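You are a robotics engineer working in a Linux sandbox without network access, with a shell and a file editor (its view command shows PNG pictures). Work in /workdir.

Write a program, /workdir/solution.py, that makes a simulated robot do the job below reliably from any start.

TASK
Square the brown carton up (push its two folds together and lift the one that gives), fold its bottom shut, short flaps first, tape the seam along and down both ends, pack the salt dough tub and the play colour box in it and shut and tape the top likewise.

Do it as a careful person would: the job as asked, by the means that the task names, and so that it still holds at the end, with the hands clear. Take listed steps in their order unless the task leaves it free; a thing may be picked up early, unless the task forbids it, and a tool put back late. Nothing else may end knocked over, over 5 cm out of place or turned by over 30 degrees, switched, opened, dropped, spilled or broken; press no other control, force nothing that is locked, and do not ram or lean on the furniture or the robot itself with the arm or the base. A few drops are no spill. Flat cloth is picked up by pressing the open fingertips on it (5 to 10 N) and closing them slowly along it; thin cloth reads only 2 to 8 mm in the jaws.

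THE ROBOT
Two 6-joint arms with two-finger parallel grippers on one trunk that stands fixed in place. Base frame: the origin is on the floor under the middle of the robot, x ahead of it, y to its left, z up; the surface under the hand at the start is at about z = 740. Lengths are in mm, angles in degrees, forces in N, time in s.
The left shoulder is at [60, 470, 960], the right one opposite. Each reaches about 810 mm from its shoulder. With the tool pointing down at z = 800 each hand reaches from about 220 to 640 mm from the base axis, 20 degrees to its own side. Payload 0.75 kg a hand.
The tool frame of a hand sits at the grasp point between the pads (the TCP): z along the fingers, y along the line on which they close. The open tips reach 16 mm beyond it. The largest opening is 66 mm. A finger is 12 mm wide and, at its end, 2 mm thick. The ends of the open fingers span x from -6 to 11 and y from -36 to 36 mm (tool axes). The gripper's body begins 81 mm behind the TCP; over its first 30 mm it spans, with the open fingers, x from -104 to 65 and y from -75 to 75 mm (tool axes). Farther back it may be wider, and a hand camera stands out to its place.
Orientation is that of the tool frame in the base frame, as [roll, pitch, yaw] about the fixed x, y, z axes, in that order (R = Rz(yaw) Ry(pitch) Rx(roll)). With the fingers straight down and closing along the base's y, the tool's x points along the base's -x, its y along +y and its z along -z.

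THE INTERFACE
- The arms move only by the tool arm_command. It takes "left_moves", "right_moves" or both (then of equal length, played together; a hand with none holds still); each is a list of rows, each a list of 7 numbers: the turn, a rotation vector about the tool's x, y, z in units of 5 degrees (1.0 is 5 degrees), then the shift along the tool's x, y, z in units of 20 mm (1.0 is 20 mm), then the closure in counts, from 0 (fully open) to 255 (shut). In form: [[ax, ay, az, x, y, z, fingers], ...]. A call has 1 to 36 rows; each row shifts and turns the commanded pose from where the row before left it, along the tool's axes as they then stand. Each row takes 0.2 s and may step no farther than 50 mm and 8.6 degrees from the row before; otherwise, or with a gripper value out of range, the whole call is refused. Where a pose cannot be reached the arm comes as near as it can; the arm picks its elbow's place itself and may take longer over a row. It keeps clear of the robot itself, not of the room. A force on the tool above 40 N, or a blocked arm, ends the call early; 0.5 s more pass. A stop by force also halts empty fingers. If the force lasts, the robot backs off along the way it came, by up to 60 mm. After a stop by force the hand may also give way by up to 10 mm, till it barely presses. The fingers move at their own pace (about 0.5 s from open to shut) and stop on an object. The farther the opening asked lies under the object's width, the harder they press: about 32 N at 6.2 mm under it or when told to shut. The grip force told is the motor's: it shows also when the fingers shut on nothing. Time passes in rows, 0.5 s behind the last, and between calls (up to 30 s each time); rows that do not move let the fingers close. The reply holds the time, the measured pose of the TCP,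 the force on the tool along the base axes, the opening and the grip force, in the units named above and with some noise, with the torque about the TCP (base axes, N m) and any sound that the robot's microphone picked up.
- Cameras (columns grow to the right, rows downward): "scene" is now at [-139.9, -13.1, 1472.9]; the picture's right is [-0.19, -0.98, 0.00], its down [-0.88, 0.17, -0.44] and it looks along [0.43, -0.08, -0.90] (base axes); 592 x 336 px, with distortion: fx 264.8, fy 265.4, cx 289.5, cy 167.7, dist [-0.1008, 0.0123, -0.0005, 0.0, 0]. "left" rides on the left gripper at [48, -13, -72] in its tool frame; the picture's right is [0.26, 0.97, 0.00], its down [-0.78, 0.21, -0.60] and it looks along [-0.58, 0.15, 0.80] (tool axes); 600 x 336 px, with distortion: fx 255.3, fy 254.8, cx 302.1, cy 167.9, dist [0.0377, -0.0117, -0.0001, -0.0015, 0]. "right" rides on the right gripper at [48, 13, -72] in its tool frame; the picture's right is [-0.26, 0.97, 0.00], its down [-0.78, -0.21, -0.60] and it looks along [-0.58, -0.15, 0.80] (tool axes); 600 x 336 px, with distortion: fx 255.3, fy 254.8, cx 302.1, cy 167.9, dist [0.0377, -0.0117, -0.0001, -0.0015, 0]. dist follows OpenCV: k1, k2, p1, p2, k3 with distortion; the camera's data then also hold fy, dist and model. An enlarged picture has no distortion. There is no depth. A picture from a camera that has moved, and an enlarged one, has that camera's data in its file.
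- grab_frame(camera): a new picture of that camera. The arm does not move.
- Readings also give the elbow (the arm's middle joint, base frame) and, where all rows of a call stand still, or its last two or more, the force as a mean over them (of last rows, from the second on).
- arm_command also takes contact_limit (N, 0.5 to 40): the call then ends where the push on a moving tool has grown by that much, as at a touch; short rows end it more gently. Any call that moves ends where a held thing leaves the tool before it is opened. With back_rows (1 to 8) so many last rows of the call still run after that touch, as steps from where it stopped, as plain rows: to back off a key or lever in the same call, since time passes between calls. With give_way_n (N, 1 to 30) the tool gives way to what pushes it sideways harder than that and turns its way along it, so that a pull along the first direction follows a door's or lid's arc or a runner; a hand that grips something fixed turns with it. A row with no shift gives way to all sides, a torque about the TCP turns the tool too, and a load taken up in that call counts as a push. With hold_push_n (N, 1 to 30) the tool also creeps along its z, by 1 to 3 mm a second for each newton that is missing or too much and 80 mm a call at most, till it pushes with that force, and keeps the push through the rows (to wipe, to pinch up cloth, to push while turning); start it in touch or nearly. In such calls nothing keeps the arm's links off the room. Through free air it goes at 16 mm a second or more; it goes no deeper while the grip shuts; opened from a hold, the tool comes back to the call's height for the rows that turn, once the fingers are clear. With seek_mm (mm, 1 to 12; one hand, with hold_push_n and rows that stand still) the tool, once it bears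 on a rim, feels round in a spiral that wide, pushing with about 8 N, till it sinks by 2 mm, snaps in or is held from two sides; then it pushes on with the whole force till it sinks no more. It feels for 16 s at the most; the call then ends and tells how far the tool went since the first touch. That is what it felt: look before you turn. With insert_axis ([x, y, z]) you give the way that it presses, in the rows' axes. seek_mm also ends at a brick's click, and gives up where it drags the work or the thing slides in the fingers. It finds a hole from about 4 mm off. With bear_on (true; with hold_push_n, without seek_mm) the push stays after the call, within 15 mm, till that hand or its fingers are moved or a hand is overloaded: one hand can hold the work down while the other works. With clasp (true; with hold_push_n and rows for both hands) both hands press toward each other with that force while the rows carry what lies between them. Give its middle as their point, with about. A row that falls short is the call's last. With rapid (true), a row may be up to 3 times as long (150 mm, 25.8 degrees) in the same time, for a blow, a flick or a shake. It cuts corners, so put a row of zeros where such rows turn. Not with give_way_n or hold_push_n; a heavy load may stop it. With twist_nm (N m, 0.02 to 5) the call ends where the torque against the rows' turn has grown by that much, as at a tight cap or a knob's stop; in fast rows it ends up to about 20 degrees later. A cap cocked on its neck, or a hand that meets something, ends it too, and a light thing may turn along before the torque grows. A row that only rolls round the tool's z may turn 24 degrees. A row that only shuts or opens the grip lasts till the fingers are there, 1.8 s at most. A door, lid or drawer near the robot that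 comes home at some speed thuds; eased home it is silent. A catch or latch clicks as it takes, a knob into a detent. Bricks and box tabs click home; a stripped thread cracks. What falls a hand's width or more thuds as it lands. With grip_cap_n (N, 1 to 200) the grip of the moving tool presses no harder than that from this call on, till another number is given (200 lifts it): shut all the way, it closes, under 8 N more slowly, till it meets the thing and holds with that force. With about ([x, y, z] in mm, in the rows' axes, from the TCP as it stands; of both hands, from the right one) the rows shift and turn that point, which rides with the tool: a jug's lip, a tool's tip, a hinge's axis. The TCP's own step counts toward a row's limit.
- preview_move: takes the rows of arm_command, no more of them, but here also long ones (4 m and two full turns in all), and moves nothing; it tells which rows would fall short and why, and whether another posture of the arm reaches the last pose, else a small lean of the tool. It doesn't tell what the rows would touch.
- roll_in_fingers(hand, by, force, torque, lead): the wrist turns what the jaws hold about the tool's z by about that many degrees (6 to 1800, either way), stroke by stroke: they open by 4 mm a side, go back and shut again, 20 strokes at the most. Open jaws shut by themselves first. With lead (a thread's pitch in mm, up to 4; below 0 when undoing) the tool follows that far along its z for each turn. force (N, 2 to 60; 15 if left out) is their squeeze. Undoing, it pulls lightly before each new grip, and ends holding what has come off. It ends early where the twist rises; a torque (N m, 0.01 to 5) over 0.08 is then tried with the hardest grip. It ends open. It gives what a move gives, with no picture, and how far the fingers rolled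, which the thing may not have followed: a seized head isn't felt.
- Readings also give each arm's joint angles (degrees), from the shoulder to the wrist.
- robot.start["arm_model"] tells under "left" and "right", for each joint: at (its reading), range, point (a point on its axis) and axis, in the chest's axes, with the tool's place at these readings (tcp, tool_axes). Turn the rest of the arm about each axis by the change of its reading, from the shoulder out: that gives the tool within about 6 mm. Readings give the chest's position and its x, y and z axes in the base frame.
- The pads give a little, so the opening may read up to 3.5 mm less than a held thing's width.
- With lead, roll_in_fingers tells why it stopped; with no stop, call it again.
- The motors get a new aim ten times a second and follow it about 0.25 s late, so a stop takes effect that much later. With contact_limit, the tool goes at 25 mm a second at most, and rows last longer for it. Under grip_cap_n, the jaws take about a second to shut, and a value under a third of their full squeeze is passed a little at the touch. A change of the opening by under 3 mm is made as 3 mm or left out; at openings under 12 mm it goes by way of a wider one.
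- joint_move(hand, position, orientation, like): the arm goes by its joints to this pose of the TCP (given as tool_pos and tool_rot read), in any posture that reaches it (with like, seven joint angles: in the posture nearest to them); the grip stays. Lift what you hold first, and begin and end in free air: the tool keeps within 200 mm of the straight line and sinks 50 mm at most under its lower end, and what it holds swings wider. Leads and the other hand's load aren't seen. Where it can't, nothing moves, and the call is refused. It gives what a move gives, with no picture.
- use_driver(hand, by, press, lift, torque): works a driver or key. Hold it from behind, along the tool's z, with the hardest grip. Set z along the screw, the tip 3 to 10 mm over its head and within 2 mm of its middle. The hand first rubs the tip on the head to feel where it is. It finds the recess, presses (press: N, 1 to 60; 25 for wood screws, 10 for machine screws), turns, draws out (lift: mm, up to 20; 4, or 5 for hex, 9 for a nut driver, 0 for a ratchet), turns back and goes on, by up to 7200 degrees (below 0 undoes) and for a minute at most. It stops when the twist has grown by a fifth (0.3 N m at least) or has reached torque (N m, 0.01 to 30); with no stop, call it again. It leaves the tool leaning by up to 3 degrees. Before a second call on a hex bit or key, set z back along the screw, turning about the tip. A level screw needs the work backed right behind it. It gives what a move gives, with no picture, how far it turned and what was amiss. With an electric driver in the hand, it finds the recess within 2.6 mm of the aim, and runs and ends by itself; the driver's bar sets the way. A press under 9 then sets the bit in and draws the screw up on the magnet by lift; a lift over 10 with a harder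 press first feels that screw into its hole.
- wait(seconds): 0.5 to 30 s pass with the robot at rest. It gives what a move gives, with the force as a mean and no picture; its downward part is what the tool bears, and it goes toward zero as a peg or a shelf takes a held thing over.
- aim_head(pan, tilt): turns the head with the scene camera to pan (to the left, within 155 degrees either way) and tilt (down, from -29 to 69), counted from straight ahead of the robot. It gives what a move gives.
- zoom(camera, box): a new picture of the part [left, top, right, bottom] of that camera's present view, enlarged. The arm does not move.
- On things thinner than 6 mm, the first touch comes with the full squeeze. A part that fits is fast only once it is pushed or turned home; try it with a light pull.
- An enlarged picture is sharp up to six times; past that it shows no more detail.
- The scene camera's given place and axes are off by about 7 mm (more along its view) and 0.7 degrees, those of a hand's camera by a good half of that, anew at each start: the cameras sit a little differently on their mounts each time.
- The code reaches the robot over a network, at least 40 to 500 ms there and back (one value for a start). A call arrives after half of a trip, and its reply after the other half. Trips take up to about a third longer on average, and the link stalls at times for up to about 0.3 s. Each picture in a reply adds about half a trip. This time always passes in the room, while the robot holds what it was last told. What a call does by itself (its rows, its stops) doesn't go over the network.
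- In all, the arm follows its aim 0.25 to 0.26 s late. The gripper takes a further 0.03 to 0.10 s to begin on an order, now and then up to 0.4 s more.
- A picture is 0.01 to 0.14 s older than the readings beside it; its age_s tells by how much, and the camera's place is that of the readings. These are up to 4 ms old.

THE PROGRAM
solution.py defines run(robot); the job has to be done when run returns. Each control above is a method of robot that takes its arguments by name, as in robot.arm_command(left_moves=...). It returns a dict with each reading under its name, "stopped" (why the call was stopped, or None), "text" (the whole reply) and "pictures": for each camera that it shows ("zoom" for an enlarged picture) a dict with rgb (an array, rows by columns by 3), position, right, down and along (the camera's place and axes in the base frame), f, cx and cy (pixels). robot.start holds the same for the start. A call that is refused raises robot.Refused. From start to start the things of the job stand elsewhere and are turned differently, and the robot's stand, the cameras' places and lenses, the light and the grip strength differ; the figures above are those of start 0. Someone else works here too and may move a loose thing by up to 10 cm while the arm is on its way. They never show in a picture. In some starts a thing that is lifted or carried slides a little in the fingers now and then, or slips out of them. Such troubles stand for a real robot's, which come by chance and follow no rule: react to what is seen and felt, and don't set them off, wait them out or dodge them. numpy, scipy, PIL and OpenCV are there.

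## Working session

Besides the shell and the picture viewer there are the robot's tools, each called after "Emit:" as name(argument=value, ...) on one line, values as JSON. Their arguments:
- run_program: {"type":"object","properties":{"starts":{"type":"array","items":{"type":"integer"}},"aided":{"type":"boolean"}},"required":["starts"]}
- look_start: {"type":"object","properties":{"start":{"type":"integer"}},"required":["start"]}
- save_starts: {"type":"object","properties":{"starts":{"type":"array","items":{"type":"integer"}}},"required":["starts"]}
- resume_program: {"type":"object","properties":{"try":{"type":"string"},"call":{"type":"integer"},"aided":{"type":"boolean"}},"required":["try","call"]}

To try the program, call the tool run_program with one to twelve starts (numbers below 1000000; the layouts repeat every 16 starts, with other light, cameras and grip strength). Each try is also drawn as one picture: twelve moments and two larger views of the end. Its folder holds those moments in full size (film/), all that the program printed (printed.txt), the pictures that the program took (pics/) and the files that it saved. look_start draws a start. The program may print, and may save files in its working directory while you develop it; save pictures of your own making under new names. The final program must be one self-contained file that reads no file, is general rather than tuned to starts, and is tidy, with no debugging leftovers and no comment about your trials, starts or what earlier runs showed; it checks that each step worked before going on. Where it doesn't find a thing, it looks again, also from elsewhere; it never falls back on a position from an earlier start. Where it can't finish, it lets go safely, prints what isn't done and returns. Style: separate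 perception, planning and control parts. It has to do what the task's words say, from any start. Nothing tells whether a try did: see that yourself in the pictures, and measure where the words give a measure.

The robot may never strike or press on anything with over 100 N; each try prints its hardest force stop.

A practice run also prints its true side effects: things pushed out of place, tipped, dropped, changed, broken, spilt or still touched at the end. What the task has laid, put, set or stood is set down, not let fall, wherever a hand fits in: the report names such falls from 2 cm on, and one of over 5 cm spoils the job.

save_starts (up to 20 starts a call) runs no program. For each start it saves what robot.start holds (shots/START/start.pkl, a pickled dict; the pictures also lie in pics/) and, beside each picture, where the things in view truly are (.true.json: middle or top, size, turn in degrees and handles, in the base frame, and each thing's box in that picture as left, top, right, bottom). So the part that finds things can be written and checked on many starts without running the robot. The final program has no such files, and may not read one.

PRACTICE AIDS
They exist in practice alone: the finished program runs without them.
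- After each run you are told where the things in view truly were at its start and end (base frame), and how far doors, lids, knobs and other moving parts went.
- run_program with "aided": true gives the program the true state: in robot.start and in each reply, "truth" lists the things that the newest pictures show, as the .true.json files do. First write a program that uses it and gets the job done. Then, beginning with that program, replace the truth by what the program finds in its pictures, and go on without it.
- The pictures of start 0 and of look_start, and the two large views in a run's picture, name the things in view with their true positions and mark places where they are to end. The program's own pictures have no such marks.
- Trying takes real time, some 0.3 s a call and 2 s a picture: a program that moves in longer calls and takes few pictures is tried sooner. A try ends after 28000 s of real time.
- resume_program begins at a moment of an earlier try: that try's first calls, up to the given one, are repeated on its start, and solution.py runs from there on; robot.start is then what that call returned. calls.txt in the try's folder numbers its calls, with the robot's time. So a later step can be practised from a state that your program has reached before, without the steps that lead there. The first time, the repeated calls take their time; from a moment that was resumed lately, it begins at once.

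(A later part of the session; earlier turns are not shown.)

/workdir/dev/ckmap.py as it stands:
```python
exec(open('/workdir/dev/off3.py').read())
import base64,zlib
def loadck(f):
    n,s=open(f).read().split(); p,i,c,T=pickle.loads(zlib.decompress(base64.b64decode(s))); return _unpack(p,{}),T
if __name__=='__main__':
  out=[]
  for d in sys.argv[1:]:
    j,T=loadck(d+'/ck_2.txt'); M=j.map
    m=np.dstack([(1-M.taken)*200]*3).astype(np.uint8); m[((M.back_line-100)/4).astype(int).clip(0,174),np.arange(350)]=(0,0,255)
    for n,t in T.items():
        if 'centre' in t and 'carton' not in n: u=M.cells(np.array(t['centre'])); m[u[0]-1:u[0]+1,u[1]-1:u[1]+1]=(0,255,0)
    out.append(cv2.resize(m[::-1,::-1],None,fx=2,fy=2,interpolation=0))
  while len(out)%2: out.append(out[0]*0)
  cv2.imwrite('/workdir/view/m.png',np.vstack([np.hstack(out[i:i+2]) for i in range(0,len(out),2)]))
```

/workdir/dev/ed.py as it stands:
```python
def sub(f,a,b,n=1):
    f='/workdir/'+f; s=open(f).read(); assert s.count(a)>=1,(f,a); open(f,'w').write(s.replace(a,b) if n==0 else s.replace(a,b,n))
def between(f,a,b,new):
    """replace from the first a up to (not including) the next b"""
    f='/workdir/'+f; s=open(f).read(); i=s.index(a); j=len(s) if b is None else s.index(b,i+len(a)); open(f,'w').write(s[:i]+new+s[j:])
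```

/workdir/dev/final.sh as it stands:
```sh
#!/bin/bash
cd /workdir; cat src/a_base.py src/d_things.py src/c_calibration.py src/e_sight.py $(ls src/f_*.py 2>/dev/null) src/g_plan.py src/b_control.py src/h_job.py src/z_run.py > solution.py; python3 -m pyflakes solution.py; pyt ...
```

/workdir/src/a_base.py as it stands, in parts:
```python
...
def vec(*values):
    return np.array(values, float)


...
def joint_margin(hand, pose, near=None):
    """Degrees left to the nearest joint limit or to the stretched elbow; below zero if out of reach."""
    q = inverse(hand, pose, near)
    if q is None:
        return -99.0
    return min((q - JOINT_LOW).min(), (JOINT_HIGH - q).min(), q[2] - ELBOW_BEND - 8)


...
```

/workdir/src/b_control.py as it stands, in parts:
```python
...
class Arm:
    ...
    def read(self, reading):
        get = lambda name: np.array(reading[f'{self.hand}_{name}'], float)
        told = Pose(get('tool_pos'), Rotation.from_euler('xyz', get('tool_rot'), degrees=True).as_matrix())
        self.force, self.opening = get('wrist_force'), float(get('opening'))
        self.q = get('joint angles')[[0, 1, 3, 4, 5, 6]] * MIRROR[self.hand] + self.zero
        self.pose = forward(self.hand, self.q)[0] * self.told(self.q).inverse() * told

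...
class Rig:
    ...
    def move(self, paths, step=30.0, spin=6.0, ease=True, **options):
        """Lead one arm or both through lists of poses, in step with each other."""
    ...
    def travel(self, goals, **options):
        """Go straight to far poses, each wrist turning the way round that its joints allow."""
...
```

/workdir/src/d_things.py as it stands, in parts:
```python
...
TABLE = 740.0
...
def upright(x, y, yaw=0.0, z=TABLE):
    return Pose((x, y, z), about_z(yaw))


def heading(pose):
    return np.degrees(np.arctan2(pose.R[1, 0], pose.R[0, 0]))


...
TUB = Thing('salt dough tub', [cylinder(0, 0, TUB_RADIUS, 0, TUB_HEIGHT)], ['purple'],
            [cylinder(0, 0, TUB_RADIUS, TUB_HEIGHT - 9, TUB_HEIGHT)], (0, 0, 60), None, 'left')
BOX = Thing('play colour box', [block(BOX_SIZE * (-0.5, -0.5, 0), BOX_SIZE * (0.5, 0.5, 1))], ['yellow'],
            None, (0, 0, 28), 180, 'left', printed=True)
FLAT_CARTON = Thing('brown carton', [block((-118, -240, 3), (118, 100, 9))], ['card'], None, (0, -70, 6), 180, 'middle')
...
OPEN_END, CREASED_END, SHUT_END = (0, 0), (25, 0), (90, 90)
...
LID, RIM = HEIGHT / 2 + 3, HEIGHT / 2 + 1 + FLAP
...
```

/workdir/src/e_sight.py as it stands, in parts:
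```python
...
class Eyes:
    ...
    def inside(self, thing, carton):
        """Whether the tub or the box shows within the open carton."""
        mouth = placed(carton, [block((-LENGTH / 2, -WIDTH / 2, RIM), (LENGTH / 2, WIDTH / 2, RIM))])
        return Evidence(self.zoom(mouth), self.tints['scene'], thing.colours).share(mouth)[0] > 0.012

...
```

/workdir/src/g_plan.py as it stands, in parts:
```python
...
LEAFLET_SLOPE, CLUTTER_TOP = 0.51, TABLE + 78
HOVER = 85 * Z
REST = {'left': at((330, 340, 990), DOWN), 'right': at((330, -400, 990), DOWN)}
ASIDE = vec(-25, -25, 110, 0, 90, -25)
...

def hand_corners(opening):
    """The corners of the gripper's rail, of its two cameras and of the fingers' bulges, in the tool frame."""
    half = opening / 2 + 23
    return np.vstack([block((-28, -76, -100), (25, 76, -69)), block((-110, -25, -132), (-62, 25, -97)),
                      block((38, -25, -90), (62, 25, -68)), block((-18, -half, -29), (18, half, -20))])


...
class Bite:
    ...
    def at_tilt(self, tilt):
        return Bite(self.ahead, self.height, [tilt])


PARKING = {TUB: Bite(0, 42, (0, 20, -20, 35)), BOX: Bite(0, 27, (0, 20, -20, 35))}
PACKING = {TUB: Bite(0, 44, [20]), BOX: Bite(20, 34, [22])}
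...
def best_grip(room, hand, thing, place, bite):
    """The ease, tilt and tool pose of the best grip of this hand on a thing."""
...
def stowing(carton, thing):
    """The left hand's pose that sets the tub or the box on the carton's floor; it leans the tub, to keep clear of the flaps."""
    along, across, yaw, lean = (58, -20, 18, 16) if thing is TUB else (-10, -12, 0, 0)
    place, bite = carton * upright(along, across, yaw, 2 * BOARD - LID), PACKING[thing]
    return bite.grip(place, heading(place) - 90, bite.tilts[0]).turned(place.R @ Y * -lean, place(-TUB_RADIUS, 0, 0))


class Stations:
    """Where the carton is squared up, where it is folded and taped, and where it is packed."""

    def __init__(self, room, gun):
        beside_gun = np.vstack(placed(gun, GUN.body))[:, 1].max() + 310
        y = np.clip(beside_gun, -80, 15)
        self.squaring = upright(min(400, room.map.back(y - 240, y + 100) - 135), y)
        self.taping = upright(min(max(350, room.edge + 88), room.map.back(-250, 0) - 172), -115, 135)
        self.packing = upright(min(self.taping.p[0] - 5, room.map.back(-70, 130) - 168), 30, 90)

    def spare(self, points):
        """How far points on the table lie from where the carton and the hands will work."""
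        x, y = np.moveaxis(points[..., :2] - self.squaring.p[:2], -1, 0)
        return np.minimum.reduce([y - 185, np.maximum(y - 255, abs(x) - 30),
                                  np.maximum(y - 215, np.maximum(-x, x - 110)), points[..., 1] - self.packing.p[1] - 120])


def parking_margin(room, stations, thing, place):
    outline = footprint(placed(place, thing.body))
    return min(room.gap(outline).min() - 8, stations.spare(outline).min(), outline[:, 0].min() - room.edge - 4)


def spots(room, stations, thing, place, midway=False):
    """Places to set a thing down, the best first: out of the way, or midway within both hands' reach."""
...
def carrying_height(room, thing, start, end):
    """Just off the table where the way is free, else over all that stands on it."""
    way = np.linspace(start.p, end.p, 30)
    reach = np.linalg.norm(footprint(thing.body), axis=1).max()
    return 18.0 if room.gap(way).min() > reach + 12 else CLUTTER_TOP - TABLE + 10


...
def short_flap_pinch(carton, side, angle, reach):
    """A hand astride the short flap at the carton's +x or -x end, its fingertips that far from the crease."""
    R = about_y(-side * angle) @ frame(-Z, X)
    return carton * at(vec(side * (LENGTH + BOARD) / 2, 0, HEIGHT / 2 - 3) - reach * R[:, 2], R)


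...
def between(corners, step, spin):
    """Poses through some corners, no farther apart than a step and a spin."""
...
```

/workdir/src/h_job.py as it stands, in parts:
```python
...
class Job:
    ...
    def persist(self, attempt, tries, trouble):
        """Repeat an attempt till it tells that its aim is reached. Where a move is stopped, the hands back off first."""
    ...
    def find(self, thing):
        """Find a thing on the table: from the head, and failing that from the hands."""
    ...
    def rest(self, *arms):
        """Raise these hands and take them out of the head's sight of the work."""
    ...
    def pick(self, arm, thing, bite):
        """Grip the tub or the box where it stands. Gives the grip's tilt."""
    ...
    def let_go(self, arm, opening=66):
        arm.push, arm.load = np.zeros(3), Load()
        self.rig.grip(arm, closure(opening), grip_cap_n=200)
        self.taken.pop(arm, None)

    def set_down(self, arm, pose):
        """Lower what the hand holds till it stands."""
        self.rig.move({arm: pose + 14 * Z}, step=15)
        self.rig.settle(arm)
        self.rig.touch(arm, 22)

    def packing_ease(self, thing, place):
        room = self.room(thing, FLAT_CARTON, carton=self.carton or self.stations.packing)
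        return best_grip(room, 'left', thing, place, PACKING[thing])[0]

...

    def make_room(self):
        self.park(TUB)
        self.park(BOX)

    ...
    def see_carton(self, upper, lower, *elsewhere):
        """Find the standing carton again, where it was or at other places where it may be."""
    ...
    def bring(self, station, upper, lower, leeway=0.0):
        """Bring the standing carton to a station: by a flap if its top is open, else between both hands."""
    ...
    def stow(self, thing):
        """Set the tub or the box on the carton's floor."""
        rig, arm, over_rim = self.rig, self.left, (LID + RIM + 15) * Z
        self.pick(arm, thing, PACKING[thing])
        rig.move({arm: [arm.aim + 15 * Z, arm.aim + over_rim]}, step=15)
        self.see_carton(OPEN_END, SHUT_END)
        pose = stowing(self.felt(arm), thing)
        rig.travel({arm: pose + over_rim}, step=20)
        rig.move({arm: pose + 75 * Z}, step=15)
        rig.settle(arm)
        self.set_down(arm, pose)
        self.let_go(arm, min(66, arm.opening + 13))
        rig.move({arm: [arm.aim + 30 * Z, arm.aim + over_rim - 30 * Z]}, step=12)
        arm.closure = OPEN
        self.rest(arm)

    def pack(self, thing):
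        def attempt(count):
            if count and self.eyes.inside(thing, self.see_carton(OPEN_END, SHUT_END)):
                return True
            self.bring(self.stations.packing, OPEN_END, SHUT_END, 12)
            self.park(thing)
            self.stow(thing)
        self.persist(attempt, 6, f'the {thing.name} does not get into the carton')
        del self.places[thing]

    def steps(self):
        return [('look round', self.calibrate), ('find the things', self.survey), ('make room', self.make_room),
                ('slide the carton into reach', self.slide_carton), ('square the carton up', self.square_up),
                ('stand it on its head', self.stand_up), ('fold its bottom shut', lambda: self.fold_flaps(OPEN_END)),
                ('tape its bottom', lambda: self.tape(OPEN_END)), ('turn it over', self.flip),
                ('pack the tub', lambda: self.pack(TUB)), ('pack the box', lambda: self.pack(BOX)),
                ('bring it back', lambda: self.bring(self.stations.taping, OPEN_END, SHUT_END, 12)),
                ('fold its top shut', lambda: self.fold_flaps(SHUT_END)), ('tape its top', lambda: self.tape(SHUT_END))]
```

```bash
cd /workdir; cat dev/dbg2.py; ls runs | tail -20
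```

```text
# ---- debugging layer (development only)
import pickle as _pk, base64 as _b64, zlib as _zl, time as _time, traceback as _tb, sys as _sys
np.set_printoptions(precision=1,suppress=True,linewidth=200)
LOG=open('log.txt','w'); REC=open('rec.pkl','wb'); TRUTH={}; D=dict(calls=0,clock=0,n=0,job=None)
def log(*a): print(*a,file=LOG,flush=True)
_call=Rig.call
def _logged(self,name,**kw):
    D['calls']+=1
    r=_call(self,name,**kw); D['clock']=r.get('clock',D['clock'])
    for t in r.get('truth') or []: TRUTH[t['name']]=t
    _pk.dump(dict(n=D['calls'],name=name,where=_where(),stack=_stack(),t=D['clock'],stopped=r.get('stopped'),heard=r['text'].partition('heard:')[2].partition('\n')[0][:30],
        arms={h:dict(p=a.pose.p,R=a.pose.R,ap=a.aim.p,aR=a.aim.R,F=a.force,push=a.push,op=a.opening,q=a.q,qa=a.q_aim,qm=a.measured_joints(),qc=inverse(h,a.command,a.q_aim),zero=a.zero,T=np.array(self.readings[h+'_wrist_torque'])) for h,a in self.arms.items()},
        truth={t['name']:{k:t[k] for k in('centre','yaw','tilt','now','handles') if k in t} for t in r.get('truth') or [] if any(w in t['name'] for w in('brown carton','gun','tub','colour box'))},
        carton=D['job'] and D['job'].carton and (D['job'].carton.p,D['job'].carton.R),hold=D['job'] and D['job'].hold and (D['job'].hold.p,D['job'].hold.R)),REC); REC.flush()
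    tch=r.get('stopped') and "row's line" in r['stopped'] and any(_sys._getframe(k).f_code.co_name=='touch' for k in range(2,7))
    notes=[l[:130] for l in r['text'].split('\n') if l and not l.startswith(('left_','right_','clock','chest','head','right joints','left joints','stops so far')) and name not in('zoom','grab_frame') and not tch]
    if notes: log('   !',D['calls'],_where(),*notes)
    return r
Rig.call=_logged
def _where():
    f=_sys._getframe(1)
    while f and not(isinstance(f.f_locals.get('self'),Job) and not f.f_code.co_name.startswith(('_','<'))): f=f.f_back
    return f and f'{f.f_code.co_name}:{f.f_lineno}'
def _stack():
    f=_sys._getframe(1); s=[]
    while f:
        if isinstance(f.f_locals.get('self'),Job) and not f.f_code.co_name.startswith(('_','<','g')) or f.f_code.co_name.startswith('grip_gun'): s.append(f'{f.f_code.co_name}:{f.f_lineno}')
        f=f.f_back
    return s
def show(arm,tag='',F=None,t=TIP):
    F=F or Pose()
    log(f"{D['calls']} {tag} {arm.hand[0]}",F.inverse()(arm.point(t)),'err',F.R.T@(arm.point(t)-arm.aim(t)),'F',F.R.T@arm.force,'op',arm.opening)
def carton(tag=''):
    c=TRUTH.get('brown carton')
    log('   T',tag,c and (c['centre'],c['yaw'],c['tilt']),' '.join(''.join(w[0] for w in n.split()[2:])+'=%.0f'%t['now'] for n,t in sorted(TRUTH.items()) if 'now' in t and 'carton' in n and abs(t['now'])>.6 and 'back wall' not in n and 'right wall' not in n))
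def draw(v,solids,img=None,col=(0,255,0)):
    img=v.rgb[:,:,::-1].copy() if img is None else img
    for s in solids: cv2.polylines(img,[cv2.convexHull((np.clip(v.project(s),-3e3,3e3)*16).round().astype(np.int32))],True,col,1,cv2.LINE_AA,4)
    return img
def keep(name,img):
    cv2.imwrite(f"{D['calls']:04d}_{name}.png",img)
def peek(name,P,r=170):
    """a debugging picture round a point"""
    v=D['job'].eyes.zoom([block(np.array(P)-r*.7,np.array(P)+r*.7)],0); keep(name,v.rgb[:,:,::-1]); carton(name); return v
def wrap_fn(name,after):
    f=globals()[name]
    def g(*a,**k):
        r=f(*a,**k); after(r,*a,**k); return r
    globals()[name]=g
def _located(r,thing,view,table,near=None):
    if r[0] is None: return log('   locate',thing.name,'none')
    if near is None and view.pose.p[2]>1400: return
    t=TRUTH.get('red tape gun' if thing is GUN else thing.name); e=''
    if t: e=vec(*(r[0].p[:2]-t['centre'][:2]),wrap(heading(r[0])-t['yaw']-90*(thing is FLAT_CARTON),thing.symmetry or 1e-3))
    log(f"   {D['calls']} see {thing.name.split()[-1]} {'S' if view.pose.p[2]>1400 else 'H'}",vec(*r[0].p[:2],heading(r[0])),'' if r[1] else 'NO','err',e)
    keep(thing.name.split()[-1],draw(view,placed(r[0],thing.marks)))
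wrap_fn('locate',_located)
def _pack(o,memo):
    if isinstance(o,Thing): return ('@thing',[k for k,v in globals().items() if v is o][0])
    if type(o).__name__ in globals() and type(o) is globals()[type(o).__name__] and hasattr(o,'__dict__') and type(o).__module__==Job.__module__:
        if id(o) in memo: return ('@ref',id(o))
        memo.add(id(o)); return ('@obj',type(o).__name__,id(o),{k:_pack(v,memo) for k,v in o.__dict__.items() if k not in('robot','reply','readings')})
    if isinstance(o,dict): return ('@dict',[(_pack(k,memo),_pack(v,memo)) for k,v in o.items()])
    if isinstance(o,(list,tuple)): return ('@seq',isinstance(o,list),[_pack(v,memo) for v in o])
    return ('@raw',o)
def _unpack(p,memo):
    if p[0]=='@thing': return globals()[p[1]]
    if p[0]=='@ref': return memo[p[1]]
    if p[0]=='@obj':
        o=memo[p[2]]=object.__new__(globals()[p[1]])
        for k,v in p[3].items(): setattr(o,k,_unpack(v,memo))
        return o
    if p[0]=='@dict': return {_unpack(k,memo):_unpack(v,memo) for k,v in p[1]}
    if p[0]=='@seq': r=[_unpack(v,memo) for v in p[2]]; return r if p[1] else tuple(r)
    return p[1]
def checkpoint(name,index):
    D['job'].rig.call('wait',seconds=.5); D['job'].stamp=D['clock']
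    open(f'ck_{name}.txt','w').write(f"{D['calls']} "+_b64.b64encode(_zl.compress(_pk.dumps((_pack(D['job'],set()),index,D['calls'],TRUTH)))).decode())
    log(f"== ck {name} call {D['calls']} t={D['clock']:.0f}")
def run(robot):
    index=0
    if STATE:
        S=[_pk.loads(_zl.decompress(_b64.b64decode(s))) for s in STATE]
        p,index,D['calls'],T=min(S,key=lambda s:abs(s[0][3].get('stamp',(0,0))[1]-robot.start.get('clock',0))); TRUTH.update(T)
        job=_unpack(p,{}); job.rig.robot=robot; job.rig.reply=job.rig.readings=robot.start
    else: job=Job(robot)
    D['job']=job
    for t in robot.start.get('truth') or []: TRUTH[t['name']]=t
    try:
        if 'experiment' in globals(): experiment(job)
        else:
            for i,(name,step) in list(enumerate(job.steps()))[index:UNTIL]:
                step(); checkpoint(str(i+1),i+1)
        log('DONE',D['clock'])
    except Exception as e:
        log('CRASH',repr(e)[:300],[(f.name,f.lineno) for f in _tb.extract_tb(e.__traceback__) if f.filename.endswith('solution.py')][1:])
        try: keep('crash',job.eyes.view('scene').rgb[:,:,::-1]); carton('crash')
        except Exception: pass
122_start2
123_start2
124_start3
125_start3
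126_start3
126_start4
126_start5
126_start6
127_start3
128_start1
129_start10
129_start7
129_start8
129_start9
130_start7
131_start7
132_start7
133_start11
133_start12
133_start13
```

```bash
cd /workdir; cat dev/off3.py | head -30; cat > /tmp/p11.py <<'E'
import sys; sys.argv=sys.argv[:1]
src=open('/workdir/dev/ckmap.py').read().split("if __name__")[0]; exec(src)
np.set_printoptions(precision=1,suppress=True,linewidth=200)
for d in ('133_start11','129_start9'):
    j,T=loadck(f'/workdir/runs/{d}/ck_2.txt')
    print(d,[ (t.name,p.p[:2],round(heading(p))) for t,p in j.places.items()], j.stations.squaring.p, j.stations.packing.p, j.map.edge)
    for y in (45,30,10,-10,-30):
        c=upright(j.stations.packing.p[0],y,90,TABLE+LID)
        print(y,[[round(joint_margin('left',stowing(c,t)+h*Z)) for h in (0,75,LID+RIM+15)] for t in (TUB,BOX)], [round(joint_margin('left',short_flap_pinch(c,1,0,r))) for r in (40,80,105)])
E
python3 /tmp/p11.py; python3 dev/ckmap.py runs/133_start11 runs/129_start9; grep -v "^   T" runs/133_start11/log.txt | head -50
```

```text
import sys,glob,pickle
exec(open('/workdir/dev/offline.py').read().split('def load')[0]) if False else None
src=''.join(open('/workdir/src/'+f).read() for f in ('a_base.py','d_things.py','c_calibration.py','e_sight.py','g_plan.py','b_control.py','h_job.py'))
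exec(src)
d=open('/workdir/dev/dbg2.py').read(); exec(d[d.index('def _unpack'):d.index('def checkpoint')]); exec(d[d.index('def draw'):d.index('def keep')])
np.set_printoptions(precision=2,suppress=True,linewidth=200)
def loadp(f): return _unpack(pickle.load(open(f,'rb')),{})
133_start11 [('brown carton', array([ 401.6, -193.2]), 1), ('tape gun', array([ 445. , -564.8]), 10), ('salt dough tub', array([414.4,  78.6]), 0), ('play colour box', array([517.6, -39.5]), 4)] [400. -80. 740.] [345.  30. 740.] 236.0
45 [[25, 31, 24], [28, 36, 41]] [50, 53, 50]
30 [[22, 28, 21], [26, 33, 38]] [48, 50, 49]
10 [[18, 23, 14], [23, 29, 34]] [45, 48, 48]
-10 [[13, 18, -99], [19, 25, 25]] [42, 45, 46]
-30 [[7, 10, -99], [15, 20, 10]] [39, 41, 42]
129_start9 [('brown carton', array([271.9, -85. ]), 4), ('tape gun', array([ 434.9, -589.9]), 9), ('salt dough tub', array([340. , 111.1]), 0), ('play colour box', array([445.8,  36.3]), 37)] [400. -80. 740.] [345.  30. 740.] 212.0
45 [[25, 31, 24], [28, 36, 41]] [50, 53, 50]
30 [[22, 28, 21], [26, 33, 38]] [48, 50, 49]
10 [[18, 23, 14], [23, 29, 34]] [45, 48, 48]
-10 [[13, 18, -99], [19, 25, 25]] [42, 45, 46]
-30 [[7, 10, -99], [15, 20, 10]] [39, 41, 42]
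== ck 1 call 43 t=65
   45 see carton S [ 401.6 -193.2    1.4]  err [-1.4  1.8  1.4]
   47 see gun S [ 445.  -564.8    9.5]  err [ 3.   6.2 -0.5]
   49 see tub S [414.4  78.6   0. ]  err [ 0.4 -0.4  0. ]
   51 see box S [517.6 -39.5   3.6]  err [-1.4  0.5 -1.4]
stations [400. -80.] [ 350. -115.] [345.  30.] edge 236.0
== ck 2 call 58 t=71
   59 see tub S [414.   78.6   0. ]  err [-0.  -0.4  0. ]
   61 see tub H [414.8  78.4   0. ]  err [ 0.8 -0.6  0. ]
   76 see tub S [475.6 198.9   0. ]  err [-0.4 -0.1 -0. ]
   77 see box S [516.8 -39.3   3.6]  err [-2.2  0.7 -1.4]
   79 see box H [513.1 -39.7   3.8]  err [-5.9  0.3 -1.2]
   94 see box S [313.4   1.7   2.5]  err [-1.6  0.7 -0.5]
   96 see box H [311.7   0.8   2.9]  err [-3.3 -0.2 -0.1]
   114 see box S [316.8  -6.1   2.2]  err [-1.2  0.9 -0.8]
   116 see box H [315.   -7.    2.8]  err [-3.   0.  -0.2]
   122 BACK OFF ('check_hold:1436', ('the play colour box is not in the hand',))
   128 see box S [395.4 -54.6   2. ]  err [ 1.4 -2.6 -1. ]
   130 see box H [392.4 -52.8   2.6]  err [-1.6 -0.8 -0.4]
   148 see box S [304.7   8.5  91.2]  err [-1.3  0.5  0.2]
   150 see box H [305.6   7.6  90.7]  err [-0.4 -0.4 -0.3]
   167 see box S [306.2   4.   90.4]  err [-0.8  0.  -0.6]
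   169 see box H [306.8   1.7  90.8]  err [-0.2 -2.3 -0.2]
   185 see box S [311.3  -5.9  90. ]  err [-1.7  0.1  0. ]
   187 see box H [312.5  -6.5  90.4]  err [-0.5 -0.5  0.4]
CRASH Failed('the play colour box cannot be moved out of the way') [('make_room', 1478), ('park', 1474), ('persist', 1319)]
```

View /workdir/view/m.png

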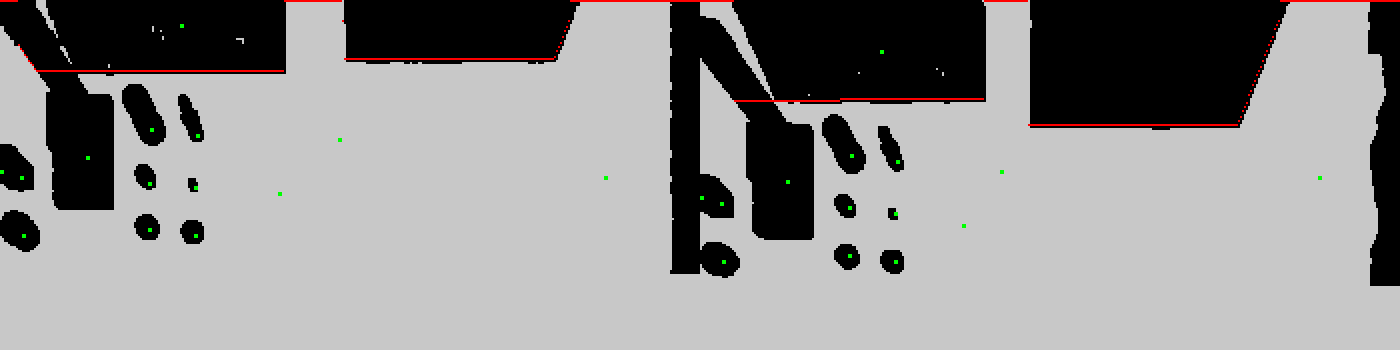

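```bash
cd /workdir; cat > /tmp/e.py <<'E'
exec(open('/workdir/dev/ed.py').read())
sub('src/g_plan.py','''def hand_corners(opening):''','''def first_good(options, ease, enough):
    """The first of the options whose ease is enough, else the easiest; and its ease."""
    scored = []
    for option in options:
        scored.append((option, ease(option)))
        if scored[-1][1] >= enough:
            break
    return max(scored, key=lambda entry: entry[1])


def hand_corners(opening):''')
sub('src/g_plan.py','''class Stations:''','''def packing_ease(room, thing, place):
    """How comfortably the left hand takes the tub or the box from a place and stows it in the room's open carton."""
    pose = stowing(room.carton, thing)
    reach = min(joint_margin('left', pose + lift) for lift in (0 * Z, OVER_RIM))
    return min(best_grip(room, 'left', thing, place, PACKING[thing])[0], 1.5 * (reach - 3))


class Stations:''')
sub('src/g_plan.py',"HOVER = 85 * Z\n","HOVER, OVER_RIM = 85 * Z, (LID + RIM + 15) * Z\n")
between('src/h_job.py','    def packing_ease(','    def make_room(','''    def packing_station(self, thing, place):
        """The best place for the open carton while a thing is packed from where it stands, and the ease of that."""
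        options = [self.stations.packing + vec(0, -shift, LID) for shift in (0, 20, 40, 55)]
        return first_good(options, lambda carton: packing_ease(self.room(thing, FLAT_CARTON, carton=carton), thing, place), 11)

    def park(self, thing):
        """Stand the tub or the box where the left hand can take it for packing, and where it is not in the way till then."""
        def attempt(count):
            place, room, bite, slack = self.find(thing), self.room(thing, FLAT_CARTON), PARKING[thing], 5 * count
            out_of_the_way = self.carton is not None or parking_margin(room, self.stations, thing, place) > 2 - slack
            if out_of_the_way and self.packing_station(thing, place)[1] > max(1, 5 - slack):
                return True
            arm = self.left if best_grip(room, 'left', thing, place, bite)[0] > 0 else self.right
            bite = bite.at_tilt(self.pick(arm, thing, bite))
            place, room = self.places[thing], self.room(thing)

            def ease(spot):
                setting = best_grip(room, arm.hand, thing, spot, bite)[0] + 5
                return setting if arm is self.right or setting < 0 else min(setting, self.packing_station(thing, spot)[1])
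            spot = first_good(spots(room, self.stations, thing, place, midway=arm is self.right) + [place], ease, 10)[0]
            grip = best_grip(room, arm.hand, thing, spot, bite)[2]
            lift = carrying_height(self.room(thing, FLAT_CARTON), thing, place, spot) * Z
            self.rig.move({arm: arm.aim + lift}, step=15)
            self.rig.travel({arm: grip + lift}, step=20)
            self.set_down(arm, grip)
            self.places[thing] = spot
            self.let_go(arm)
            self.rest(arm)
        self.persist(attempt, 7, f'the {thing.name} cannot be moved out of the way')

''')
sub('src/h_job.py','''        rig, arm, over_rim = self.rig, self.left, (LID + RIM + 15) * Z
''','''        rig, arm = self.rig, self.left
''')
sub('src/h_job.py','over_rim','OVER_RIM',0)
between('src/h_job.py','    def pack(self, thing)','    def steps(','''    def pack(self, thing):
        def attempt(count):
            carton = self.see_carton(OPEN_END, SHUT_END)
            if count and self.eyes.inside(thing, carton):
                return True
            self.park(thing)
            if packing_ease(self.room(thing), thing, self.places[thing]) < 5:
                self.bring(self.packing_station(thing, self.places[thing])[0], OPEN_END, SHUT_END)
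            self.stow(thing)
        self.persist(attempt, 6, f'the {thing.name} does not get into the carton')
        del self.places[thing]

''')
E
python3 /tmp/e.py
cat > /tmp/p11.py <<'E'
import sys,time; sys.argv=sys.argv[:1]
src=open('/workdir/dev/ckmap.py').read().split("if __name__")[0]; exec(src)
np.set_printoptions(precision=0,suppress=True,linewidth=200)
seen={}
for f in sorted(glob.glob('/workdir/runs/1[1-9]*/ck_2.txt')): seen[int(f.split('start')[1].split('/')[0])%16]=f
for k,f in sorted(seen.items()):
    j,T=loadck(f); s=f'{k} '
    for thing in (TUB,BOX):
      for count in range(4):
        place=j.places[thing]; room=j.room(thing,FLAT_CARTON); bite=PARKING[thing]; slack=5*count
        st,e=j.packing_station(thing,place)
        if parking_margin(room,j.stations,thing,place)>2-slack and e>max(1,5-slack): s+=f' | {thing.name[-3:]} ok {place.p[:2]} {heading(place):.0f} y{st.p[1]:.0f} e{e:.0f} m{parking_margin(room,j.stations,thing,place):.0f}'; break
        hand='left' if best_grip(room,'left',thing,place,bite)[0]>0 else 'right'
        bite=bite.at_tilt(best_grip(room,hand,thing,place,bite)[1]); room=j.room(thing)
        def ease(spot):
            setting = best_grip(room, hand, thing, spot, bite)[0] + 5
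            return setting if hand=='right' or setting < 0 else min(setting, j.packing_station(thing, spot)[1])
        t=time.time(); spot,e=first_good(spots(room,j.stations,thing,place,midway=hand=='right')+[place],ease,10)
        s+=f' {hand[0]}{time.time()-t:.0f}s'; j.places[thing]=spot
    s+=f' tub after: {j.packing_station(TUB,j.places[TUB])[1]:.0f}'
    print(s)
E
python3 /tmp/p11.py
```

```text
0  l0s | tub ok [350. 250.] 0 y30 e24 m24 l0s | box ok [460. 240.] 135 y30 e18 m22 tub after: 24
1  l0s | tub ok [350. 230.] 0 y30 e20 m27 l0s | box ok [470. 200.] 0 y30 e19 m28 tub after: 20
2  l0s | tub ok [350. 320.] 0 y30 e23 m22 l0s | box ok [460. 310.] 135 y30 e17 m22 tub after: 23
3  l0s | tub ok [350. 240.] 0 y30 e25 m28 | box ok [477. 195.] 18 y10 e25 m2 tub after: 25
4  | tub ok [400. 320.] 0 y30 e25 m28 l0s | box ok [320. 270.] 90 y30 e14 m20 tub after: 24
5  l0s | tub ok [350. 230.] 0 y30 e20 m20 l0s | box ok [460. 220.] 135 y30 e11 m21 tub after: 20
6  | tub ok [614. 200.] 0 y30 e21 m22 | box ok [428. 219.] 13 y10 e20 m10 tub after: 21
7  l0s | tub ok [350. 320.] 0 y30 e23 m25 l0s | box ok [460. 310.] 135 y30 e17 m22 tub after: 23
8  l0s | tub ok [350. 250.] 0 y30 e21 m26 | box ok [500. 260.] 33 y30 e24 m37 tub after: 21
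9  l0s | tub ok [330. 210.] 0 y10 e12 m9 l0s | box ok [500. 170.] 0 y10 e12 m-2 tub after: 12
10  l0s | tub ok [350. 290.] 0 y30 e25 m20 l0s | box ok [440. 310.] 135 y30 e13 m20 tub after: 25
11  l0s | tub ok [470. 200.] 0 y30 e13 m16 r0s l0s | box ok [270. 200.] 90 y-10 e17 m2 tub after: 13
12  l0s | tub ok [350. 320.] 0 y30 e25 m28 | box ok [468. 291.] -91 y30 e25 m14 tub after: 25
13  l0s | tub ok [340. 220.] 0 y10 e17 m21 r0s l0s | box ok [450. 220.] 0 y10 e17 m22 tub after: 12
```

```bash
cd /workdir; for r in 126_start5 126_start6 133_start13; do echo "# $r"; grep -E "BACK|left the|slip|lost|CRASH|thud|gun" runs/$r/log.txt | cut -c1-230 | tail -14; done; grep -il "gun" runs/128_start1/*.txt; cat dev/rec.py | head -40
```

```text
# 126_start5
   496 see gun H [ 311.1 -184.4  131.2]  err [-119.9  128.6 -176.8]
   499 see gun H [ 306.4 -181.   126.9]  err [-124.6  132.   178.9]
   502 BACK OFF ('check_hold:1411', ('the tape gun is not in the hand',))
   518 see gun S [ 359.2 -226.7  126.8] NO err [-72.8  85.3 179.8]
   520 see gun S [ 457.1 -299.8  -49.4] NO err [25.1 12.2  3.6]
   522 see gun S [512.6 495.   44.2] NO err [ 80.6 807.   97.2]
   524 see gun S [ 454.  -302.   -50.8] NO err [22.  10.   2.2]
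   locate tape gun none
   529 see gun S [ 361.4 -226.3  126.3] NO err [-70.6  85.7 179.3]
   531 see gun S [512.8 495.5  44.2] NO err [ 80.8 807.5  97.2]
   533 see gun S [ 455.1 -301.4  -50.5] NO err [23.1 10.6  2.5]
   537 see gun H [ 313.  -183.   130.9]  err [-119.   129.  -176.1]
   540 see gun H [ 307.9 -179.2  126.5]  err [-124.1  132.8  179.5]
CRASH Failed('the tape does not hold') [('<lambda>', 2011), ('tape', 1909), ('persist', 1295)]
# 126_start6
   267 BACK OFF ('roll:1811', ('stopped in row 4 (right hand): the held thing left the tool; the commanded pose is now the mea
   282 see gun S [1047.2 -809.9  -43.4] NO err [ 423.2 -445.9  179.6]
   284 see gun S [ 830.1 -477.8  -27.9] NO err [ 206.1 -113.8 -164.9]
   286 see gun S [532.3 567.6  59.3] NO err [-91.7 931.6 -77.7]
   288 see gun S [ 748.3 -430.1  -29.9] NO err [ 124.3  -66.1 -166.9]
   locate tape gun none
   293 see gun S [ 822.  -512.9  -42. ] NO err [ 198.  -148.9 -179. ]
   295 see gun S [532.4 567.7  59.3] NO err [-91.6 931.7 -77.7]
   297 see gun S [ 839.9 -483.6  -28.2] NO err [ 215.9 -119.6 -165.2]
   301 see gun H [ 388.5  277.6 -129.1] NO err [-235.5  641.6   93.9]
   locate tape gun none
   304 see gun S [532.5 567.5  59.2] NO err [-91.5 931.5 -77.8]
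   locate tape gun none
CRASH Failed('the tape gun is not to be seen') [('<lambda>', 2011), ('tape', 1909), ('persist', 1291), ('attempt', 1904), ('take_gun', 1753), ('grip_gun', 1733), ('find', 1368)]
# 133_start13
   358 see gun S [ 166.1 -282.   152.3] NO err [-152.9   51.  -179.7]
   locate tape gun none
   364 see gun S [ 166.3 -280.5  151.4] NO err [-152.7   52.5  179.4]
   366 see gun S [559.  447.3  19.1] NO err [240.  780.3  47.1]
   368 see gun S [ 165.7 -280.9  151.9] NO err [-153.3   52.1  179.9]
   locate tape gun none
   374 see gun S [ 165.1 -279.4  151.6] NO err [-153.9   53.6  179.6]
   376 see gun S [556.3 433.7  14.4] NO err [237.3 766.7  42.4]
   378 see gun S [ 165.3 -282.7  154.9] NO err [-153.7   50.3 -177.1]
   locate tape gun none
   384 see gun S [ 164.9 -279.   151.8] NO err [-153.1   53.  -179.2]
   386 see gun S [554.7 434.9  15.2] NO err [236.7 766.9  44.2]
   388 see gun S [ 164.3 -278.5  151.6] NO err [-153.7   53.5 -179.4]
CRASH Failed('the tape gun is not to be seen') [('<lambda>', 2066), ('tape', 1958), ('tidy_gun', 1836), ('persist', 1315), ('attempt', 1832), ('find', 1393)]
"""rec.py run first last [flags]: the flight recorder. flags: l r (hands, in the true carton's frame; w = world), g (gun), f (flaps), c (only rows where the carton moved)"""
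import sys,pickle,glob,numpy as np
from scipy.spatial.transform import Rotation
def load(run):
    f=open(sorted(glob.glob(f'/workdir/runs/{run}*'))[0]+'/rec.pkl','rb'); out=[]
    while True:
        try: out.append(pickle.load(f))
        except EOFError: return out
def I(v): return ','.join('%d'%round(x) for x in np.ravel(v))
def box(T):
    if 'brown carton' not in T: return None
    t=T['brown carton']; y=np.radians(t['yaw']); a=np.array([np.cos(y),np.sin(y),0])
    if t['tilt']<45:
        y+=np.pi/2; return np.array(t['centre'],float),Rotation.from_rotvec([0,0,(y+np.pi/2)%np.pi-np.pi/2]).as_matrix()
    a*=np.sign(a[1]); b=np.cross([0,0,1],a); f=np.array(t['centre'])
    ins=np.array([t['centre'] for n,t in T.items() if (n.endswith(' wall') or 'inside' in n) and 'centre' in t] or [f]).mean(0); side=np.sign((ins-f)@b)
    return f+side*b*71.75,np.column_stack([a,b,[0,0,1]])
if __name__=='__main__':
    run,a,b=sys.argv[1],int(sys.argv[2]),int(sys.argv[3]); fl=sys.argv[4] if len(sys.argv)>4 else 'lr'
    T={}; last=None
    for r in load(run):
        if 'brown carton' in r['truth']: T={k:v for k,v in T.items() if 'carton' not in k or 'flap' in k}
        T.update(r['truth'])
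        if not a<=r['n']<=b: continue
        B=box(T); s=f"{r['n']} {r['stack'][1 if r['stack'] and r['stack'][0].startswith(('roll','clasp')) and len(r['stack'])>1 else 0] if r['stack'] else ''}"
        key=None
        if B: key=np.r_[B[0],np.degrees(np.arctan2(B[1][1,0],B[1][0,0]))]; s+=' B'+I(key)+('' if 'brown carton' in r['truth'] else '?')+(' t%d'%T['brown carton']['tilt'] if T['brown carton']['tilt'] not in(0,90) else '')
        if 'c' in fl:
            if last is not None and key is not None and np.abs(key-last).max()<3 and not r['stopped']: continue
            last=key
        p0,R0=(np.zeros(3),np.eye(3)) if 'w' in fl or not B else B
        for h in('left','right'):
            if h[0] in fl:
                m=r['arms'][h]; tip=m['p']+m['R'][:,2]*16; aim=m['ap']+m['aR'][:,2]*16
                s+=f" {h[0].upper()}{I(R0.T@(tip-p0))} e{I(R0.T@(tip-aim))} F{I(R0.T@m['F'])}"+(' o%d'%m['op'] if 'o' in fl else '')
        if 'k' in fl and r['hold']:
            m=r['arms']['right']; hp,hR=r['hold']; s+=' K'+I(R0.T@(m['p']+m['R']@hR.T@(np.array([141.5,-50.5,0])-hp)-p0))
        if 'g' in fl and 'red tape gun' in T: g=T['red tape gun']; s+=f" G{I(g['centre'])} y{g['yaw']:.0f} t{g['tilt']:.0f}"+('' if 'red tape gun' in r['truth'] else '?')
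        if 'f' in fl: s+=' '+' '.join(''.join(w[0] for w in n.split()[2:])+'%.0f'%t['now'] for n,t in sorted(T.items()) if 'now' in t and 'carton' in n and abs(t['now'])>2.5 and abs(t['now']-90)>2)
        print(s+(' '+r['heard'][:10] if r['heard'] else '')+(' STOP' if r['stopped'] else ''))
```

```bash
cd /workdir; for r in 126_start5 126_start6 133_start13; do echo "# $r"; grep -E "BACK|held thing|slip|thud" runs/$r/log.txt | cut -c1-200 | head -5; done; grep -l "held thing left" runs/*/log.txt; python3 dev/rec.py 133_start13 325 358 rwgo | cut -c1-150; ls runs/133_start13/*.png | tail -42 | xargs -n1 basename | tr '\n' ' '
```

```text
# 126_start5
   81 BACK OFF ('check_hold:1411', ('the play colour box is not in the hand',))
   ! 346 return_gun:1783 stopped in row 11 (right hand): the held thing left the tool; the commanded pose is now the measured one
   346 BACK OFF ('return_gun:1783', ('stopped in row 11 (right hand): the held thing left the tool; the commanded pose is now 
   386 BACK OFF ('check_hold:1411', ('the tape gun is not in the hand',))
   426 BACK OFF ('check_hold:1411', ('the tape gun is not in the hand',))
# 126_start6
   ! 235 take_gun:1757 stopped in row 5 (right hand): the held thing left the tool; the commanded pose is now the measured one
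   236 BACK OFF ('take_gun:1757', ('stopped in row 5 (right hand): the held thing left the tool; the commanded pose is now the
   ! 267 roll:1811 heard: thud stopped in row 4 (right hand): the held thing left the tool; the commanded pose is now the measured one
   267 BACK OFF ('roll:1811', ('stopped in row 4 (right hand): the held thing left the tool; the commanded pose is now the mea
# 133_start13
runs/042_start4/log.txt
runs/068_start12/log.txt
runs/075_start6/log.txt
runs/111_start0/log.txt
runs/114_start0/log.txt
runs/114_start1/log.txt
runs/126_start5/log.txt
runs/126_start6/log.txt
325 lay_tape:1940 B341,-114,859,138 R160,26,1131 e-4,-2,3 F0,2,-8 o22 G184,6,1093 y-35 t91  snap
326 lay_tape:1942 B341,-115,859,138 R159,26,1132 e-4,-2,4 F-1,6,-7 o22 G184,6,1095 y-34 t91
327 rest:1401 B341,-115,859,138 R160,26,1132 e-4,-2,5 F-1,6,-6 o22 G184,6,1095 y-34 t91
328 rest:1402 B341,-115,859,138 R160,26,1134 e-4,-3,6 F-1,5,-5 o22 G184,6,1096 y-34 t91
329 show_gun:1806 B293,-168,859,138 R403,-421,1048 e3,-1,8 F0,0,0 o22 G399,-447,1009 y-136 t60
330 show_gun:1808 B341,-115,859,138 R403,-421,1048 e3,-1,8 F0,0,0 o22 G399,-447,1009 y-136 t60
331 return_gun:1818 B341,-115,859,138 R401,-422,1044 e1,-2,4 F-5,0,-6 o22 G434,-404,1007 y-7 t57
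332 return_gun:1819 B341,-115,859,138 R410,-427,1042 e-102,91,116 F-10,1,-9 o22 G443,-408,1005 y-6 t56
333 return_gun:1821 B341,-115,859,138 R414,-428,1034 e-85,90,115 F1,1,1 o22 G447,-410,997 y-7 t57
334 return_gun:1822 B341,-115,859,138 R416,-428,1028 e20,92,250 F1,1,0 o22 G448,-410,991 y-7 t57
335 return_gun:1824 B341,-115,859,138 R414,-431,1014 e9,44,120 F2,0,-1 o22 G446,-412,977 y-7 t57
336 return_gun:1824 B341,-115,859,138 R411,-438,994 e17,82,230 F0,1,0 o22 G444,-420,956 y-9 t57
337 let_go:1440 B341,-115,859,138 R411,-438,994 e0,0,0 F0,0,2 o50 G320,-333,795 y-28 t90
338 rest:1401 B341,-115,859,138 R411,-438,994 e0,0,0 F0,-1,1 o50 G320,-333,795 y-28 t90
339 rest:1402 B341,-115,859,138 R331,-398,986 e1,2,-4 F7,0,2 o50 G319,-333,794 y-28 t90
340 rest:1404 B341,-115,859,138 R328,-399,986 e-2,1,-4 F-1,0,-5 o50 G319,-333,794 y-28 t90
341 attempt:1955 B341,-115,859,138 R328,-399,986 e0,0,0 F-1,0,-5 o50 G319,-333,794 y-28 t90
342 attempt:1956 B341,-115,859,138 R328,-399,986 e0,0,0 F-1,0,-5 o50 G319,-333,794 y-28 t90
343 find:1384 B341,-115,859,138 R328,-399,986 e0,0,0 F-1,0,-5 o50 G319,-333,794 y-28 t90
344 find:1384 B341,-115,859,138 R328,-399,986 e0,0,0 F-1,0,-5 o50 G319,-333,794 y-28 t90
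345 find:1384 B293,-168,859,138 R328,-399,986 e0,0,0 F-1,0,-5 o50 G319,-333,794 y-28 t90
346 find:1384 B293,-168,859,138? R328,-399,986 e0,0,0 F-1,0,-5 o50 G319,-333,794 y-28 t90
347 find:1384 B293,-168,859,138? R328,-399,986 e0,0,0 F-1,0,-5 o50 G319,-333,794 y-28 t90
348 find:1384 B341,-115,859,138 R328,-399,986 e0,0,0 F-1,0,-5 o50 G319,-333,794 y-28 t90
349 find:1384 B293,-168,859,138 R328,-399,986 e0,0,0 F-1,0,-5 o50 G319,-333,794 y-28 t90
350 find:1388 B293,-168,859,138 R329,-399,986 e1,0,1 F0,2,-4 o50 G319,-333,794 y-28 t90
351 find:1389 B341,-115,859,138 R329,-399,987 e1,0,1 F0,1,-3 o50 G319,-333,794 y-28 t90
352 find:1390 B341,-115,859,138 R329,-399,987 e1,0,1 F0,1,-3 o50 G319,-333,794 y-28 t90
353 find:1390 B341,-115,859,138 R329,-399,987 e1,0,1 F0,1,-3 o50 G319,-333,794 y-28 t90
354 find:1390 B341,-115,859,138 R329,-399,987 e1,0,1 F0,1,-3 o50 G319,-333,794 y-28 t90
355 find:1390 B341,-115,859,138? R329,-399,987 e1,0,1 F0,1,-3 o50 G319,-333,794 y-28 t90
356 find:1390 B341,-115,859,138? R329,-399,987 e1,0,1 F0,1,-3 o50 G319,-333,794 y-28 t90
357 find:1390 B341,-115,859,138 R329,-399,987 e1,0,1 F0,1,-3 o50 G319,-333,794 y-28 t90
358 find:1390 B341,-115,859,138 R329,-399,987 e1,0,1 F0,1,-3 o50 G319,-333,794 y-28 t90
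0049_tub.png 0051_box.png 0059_tub.png 0061_tub.png 0079_tub.png 0080_box.png 0082_box.png 0100_box.png 0102_box.png 0118_box.png 0120_carton.png 0134_carton.png 0136_tube.png 0137_carton.png 0177_tube.png 0191_carton.png 0217_carton.png 0268_carton.png 0269_gun.png 0271_gun.png 0282_held.png 0330_held.png 0341_carton.png 0342_taped.png 0343_gun.png 0345_gun.png 0347_gun.png 0349_gun.png 0354_gun.png 0356_gun.png 0358_gun.png 0364_gun.png 0366_gun.png 0368_gun.png 0374_gun.png 0376_gun.png 0378_gun.png 0384_gun.png 0386_gun.png 0388_gun.png 0390_crash.png film.png 
```

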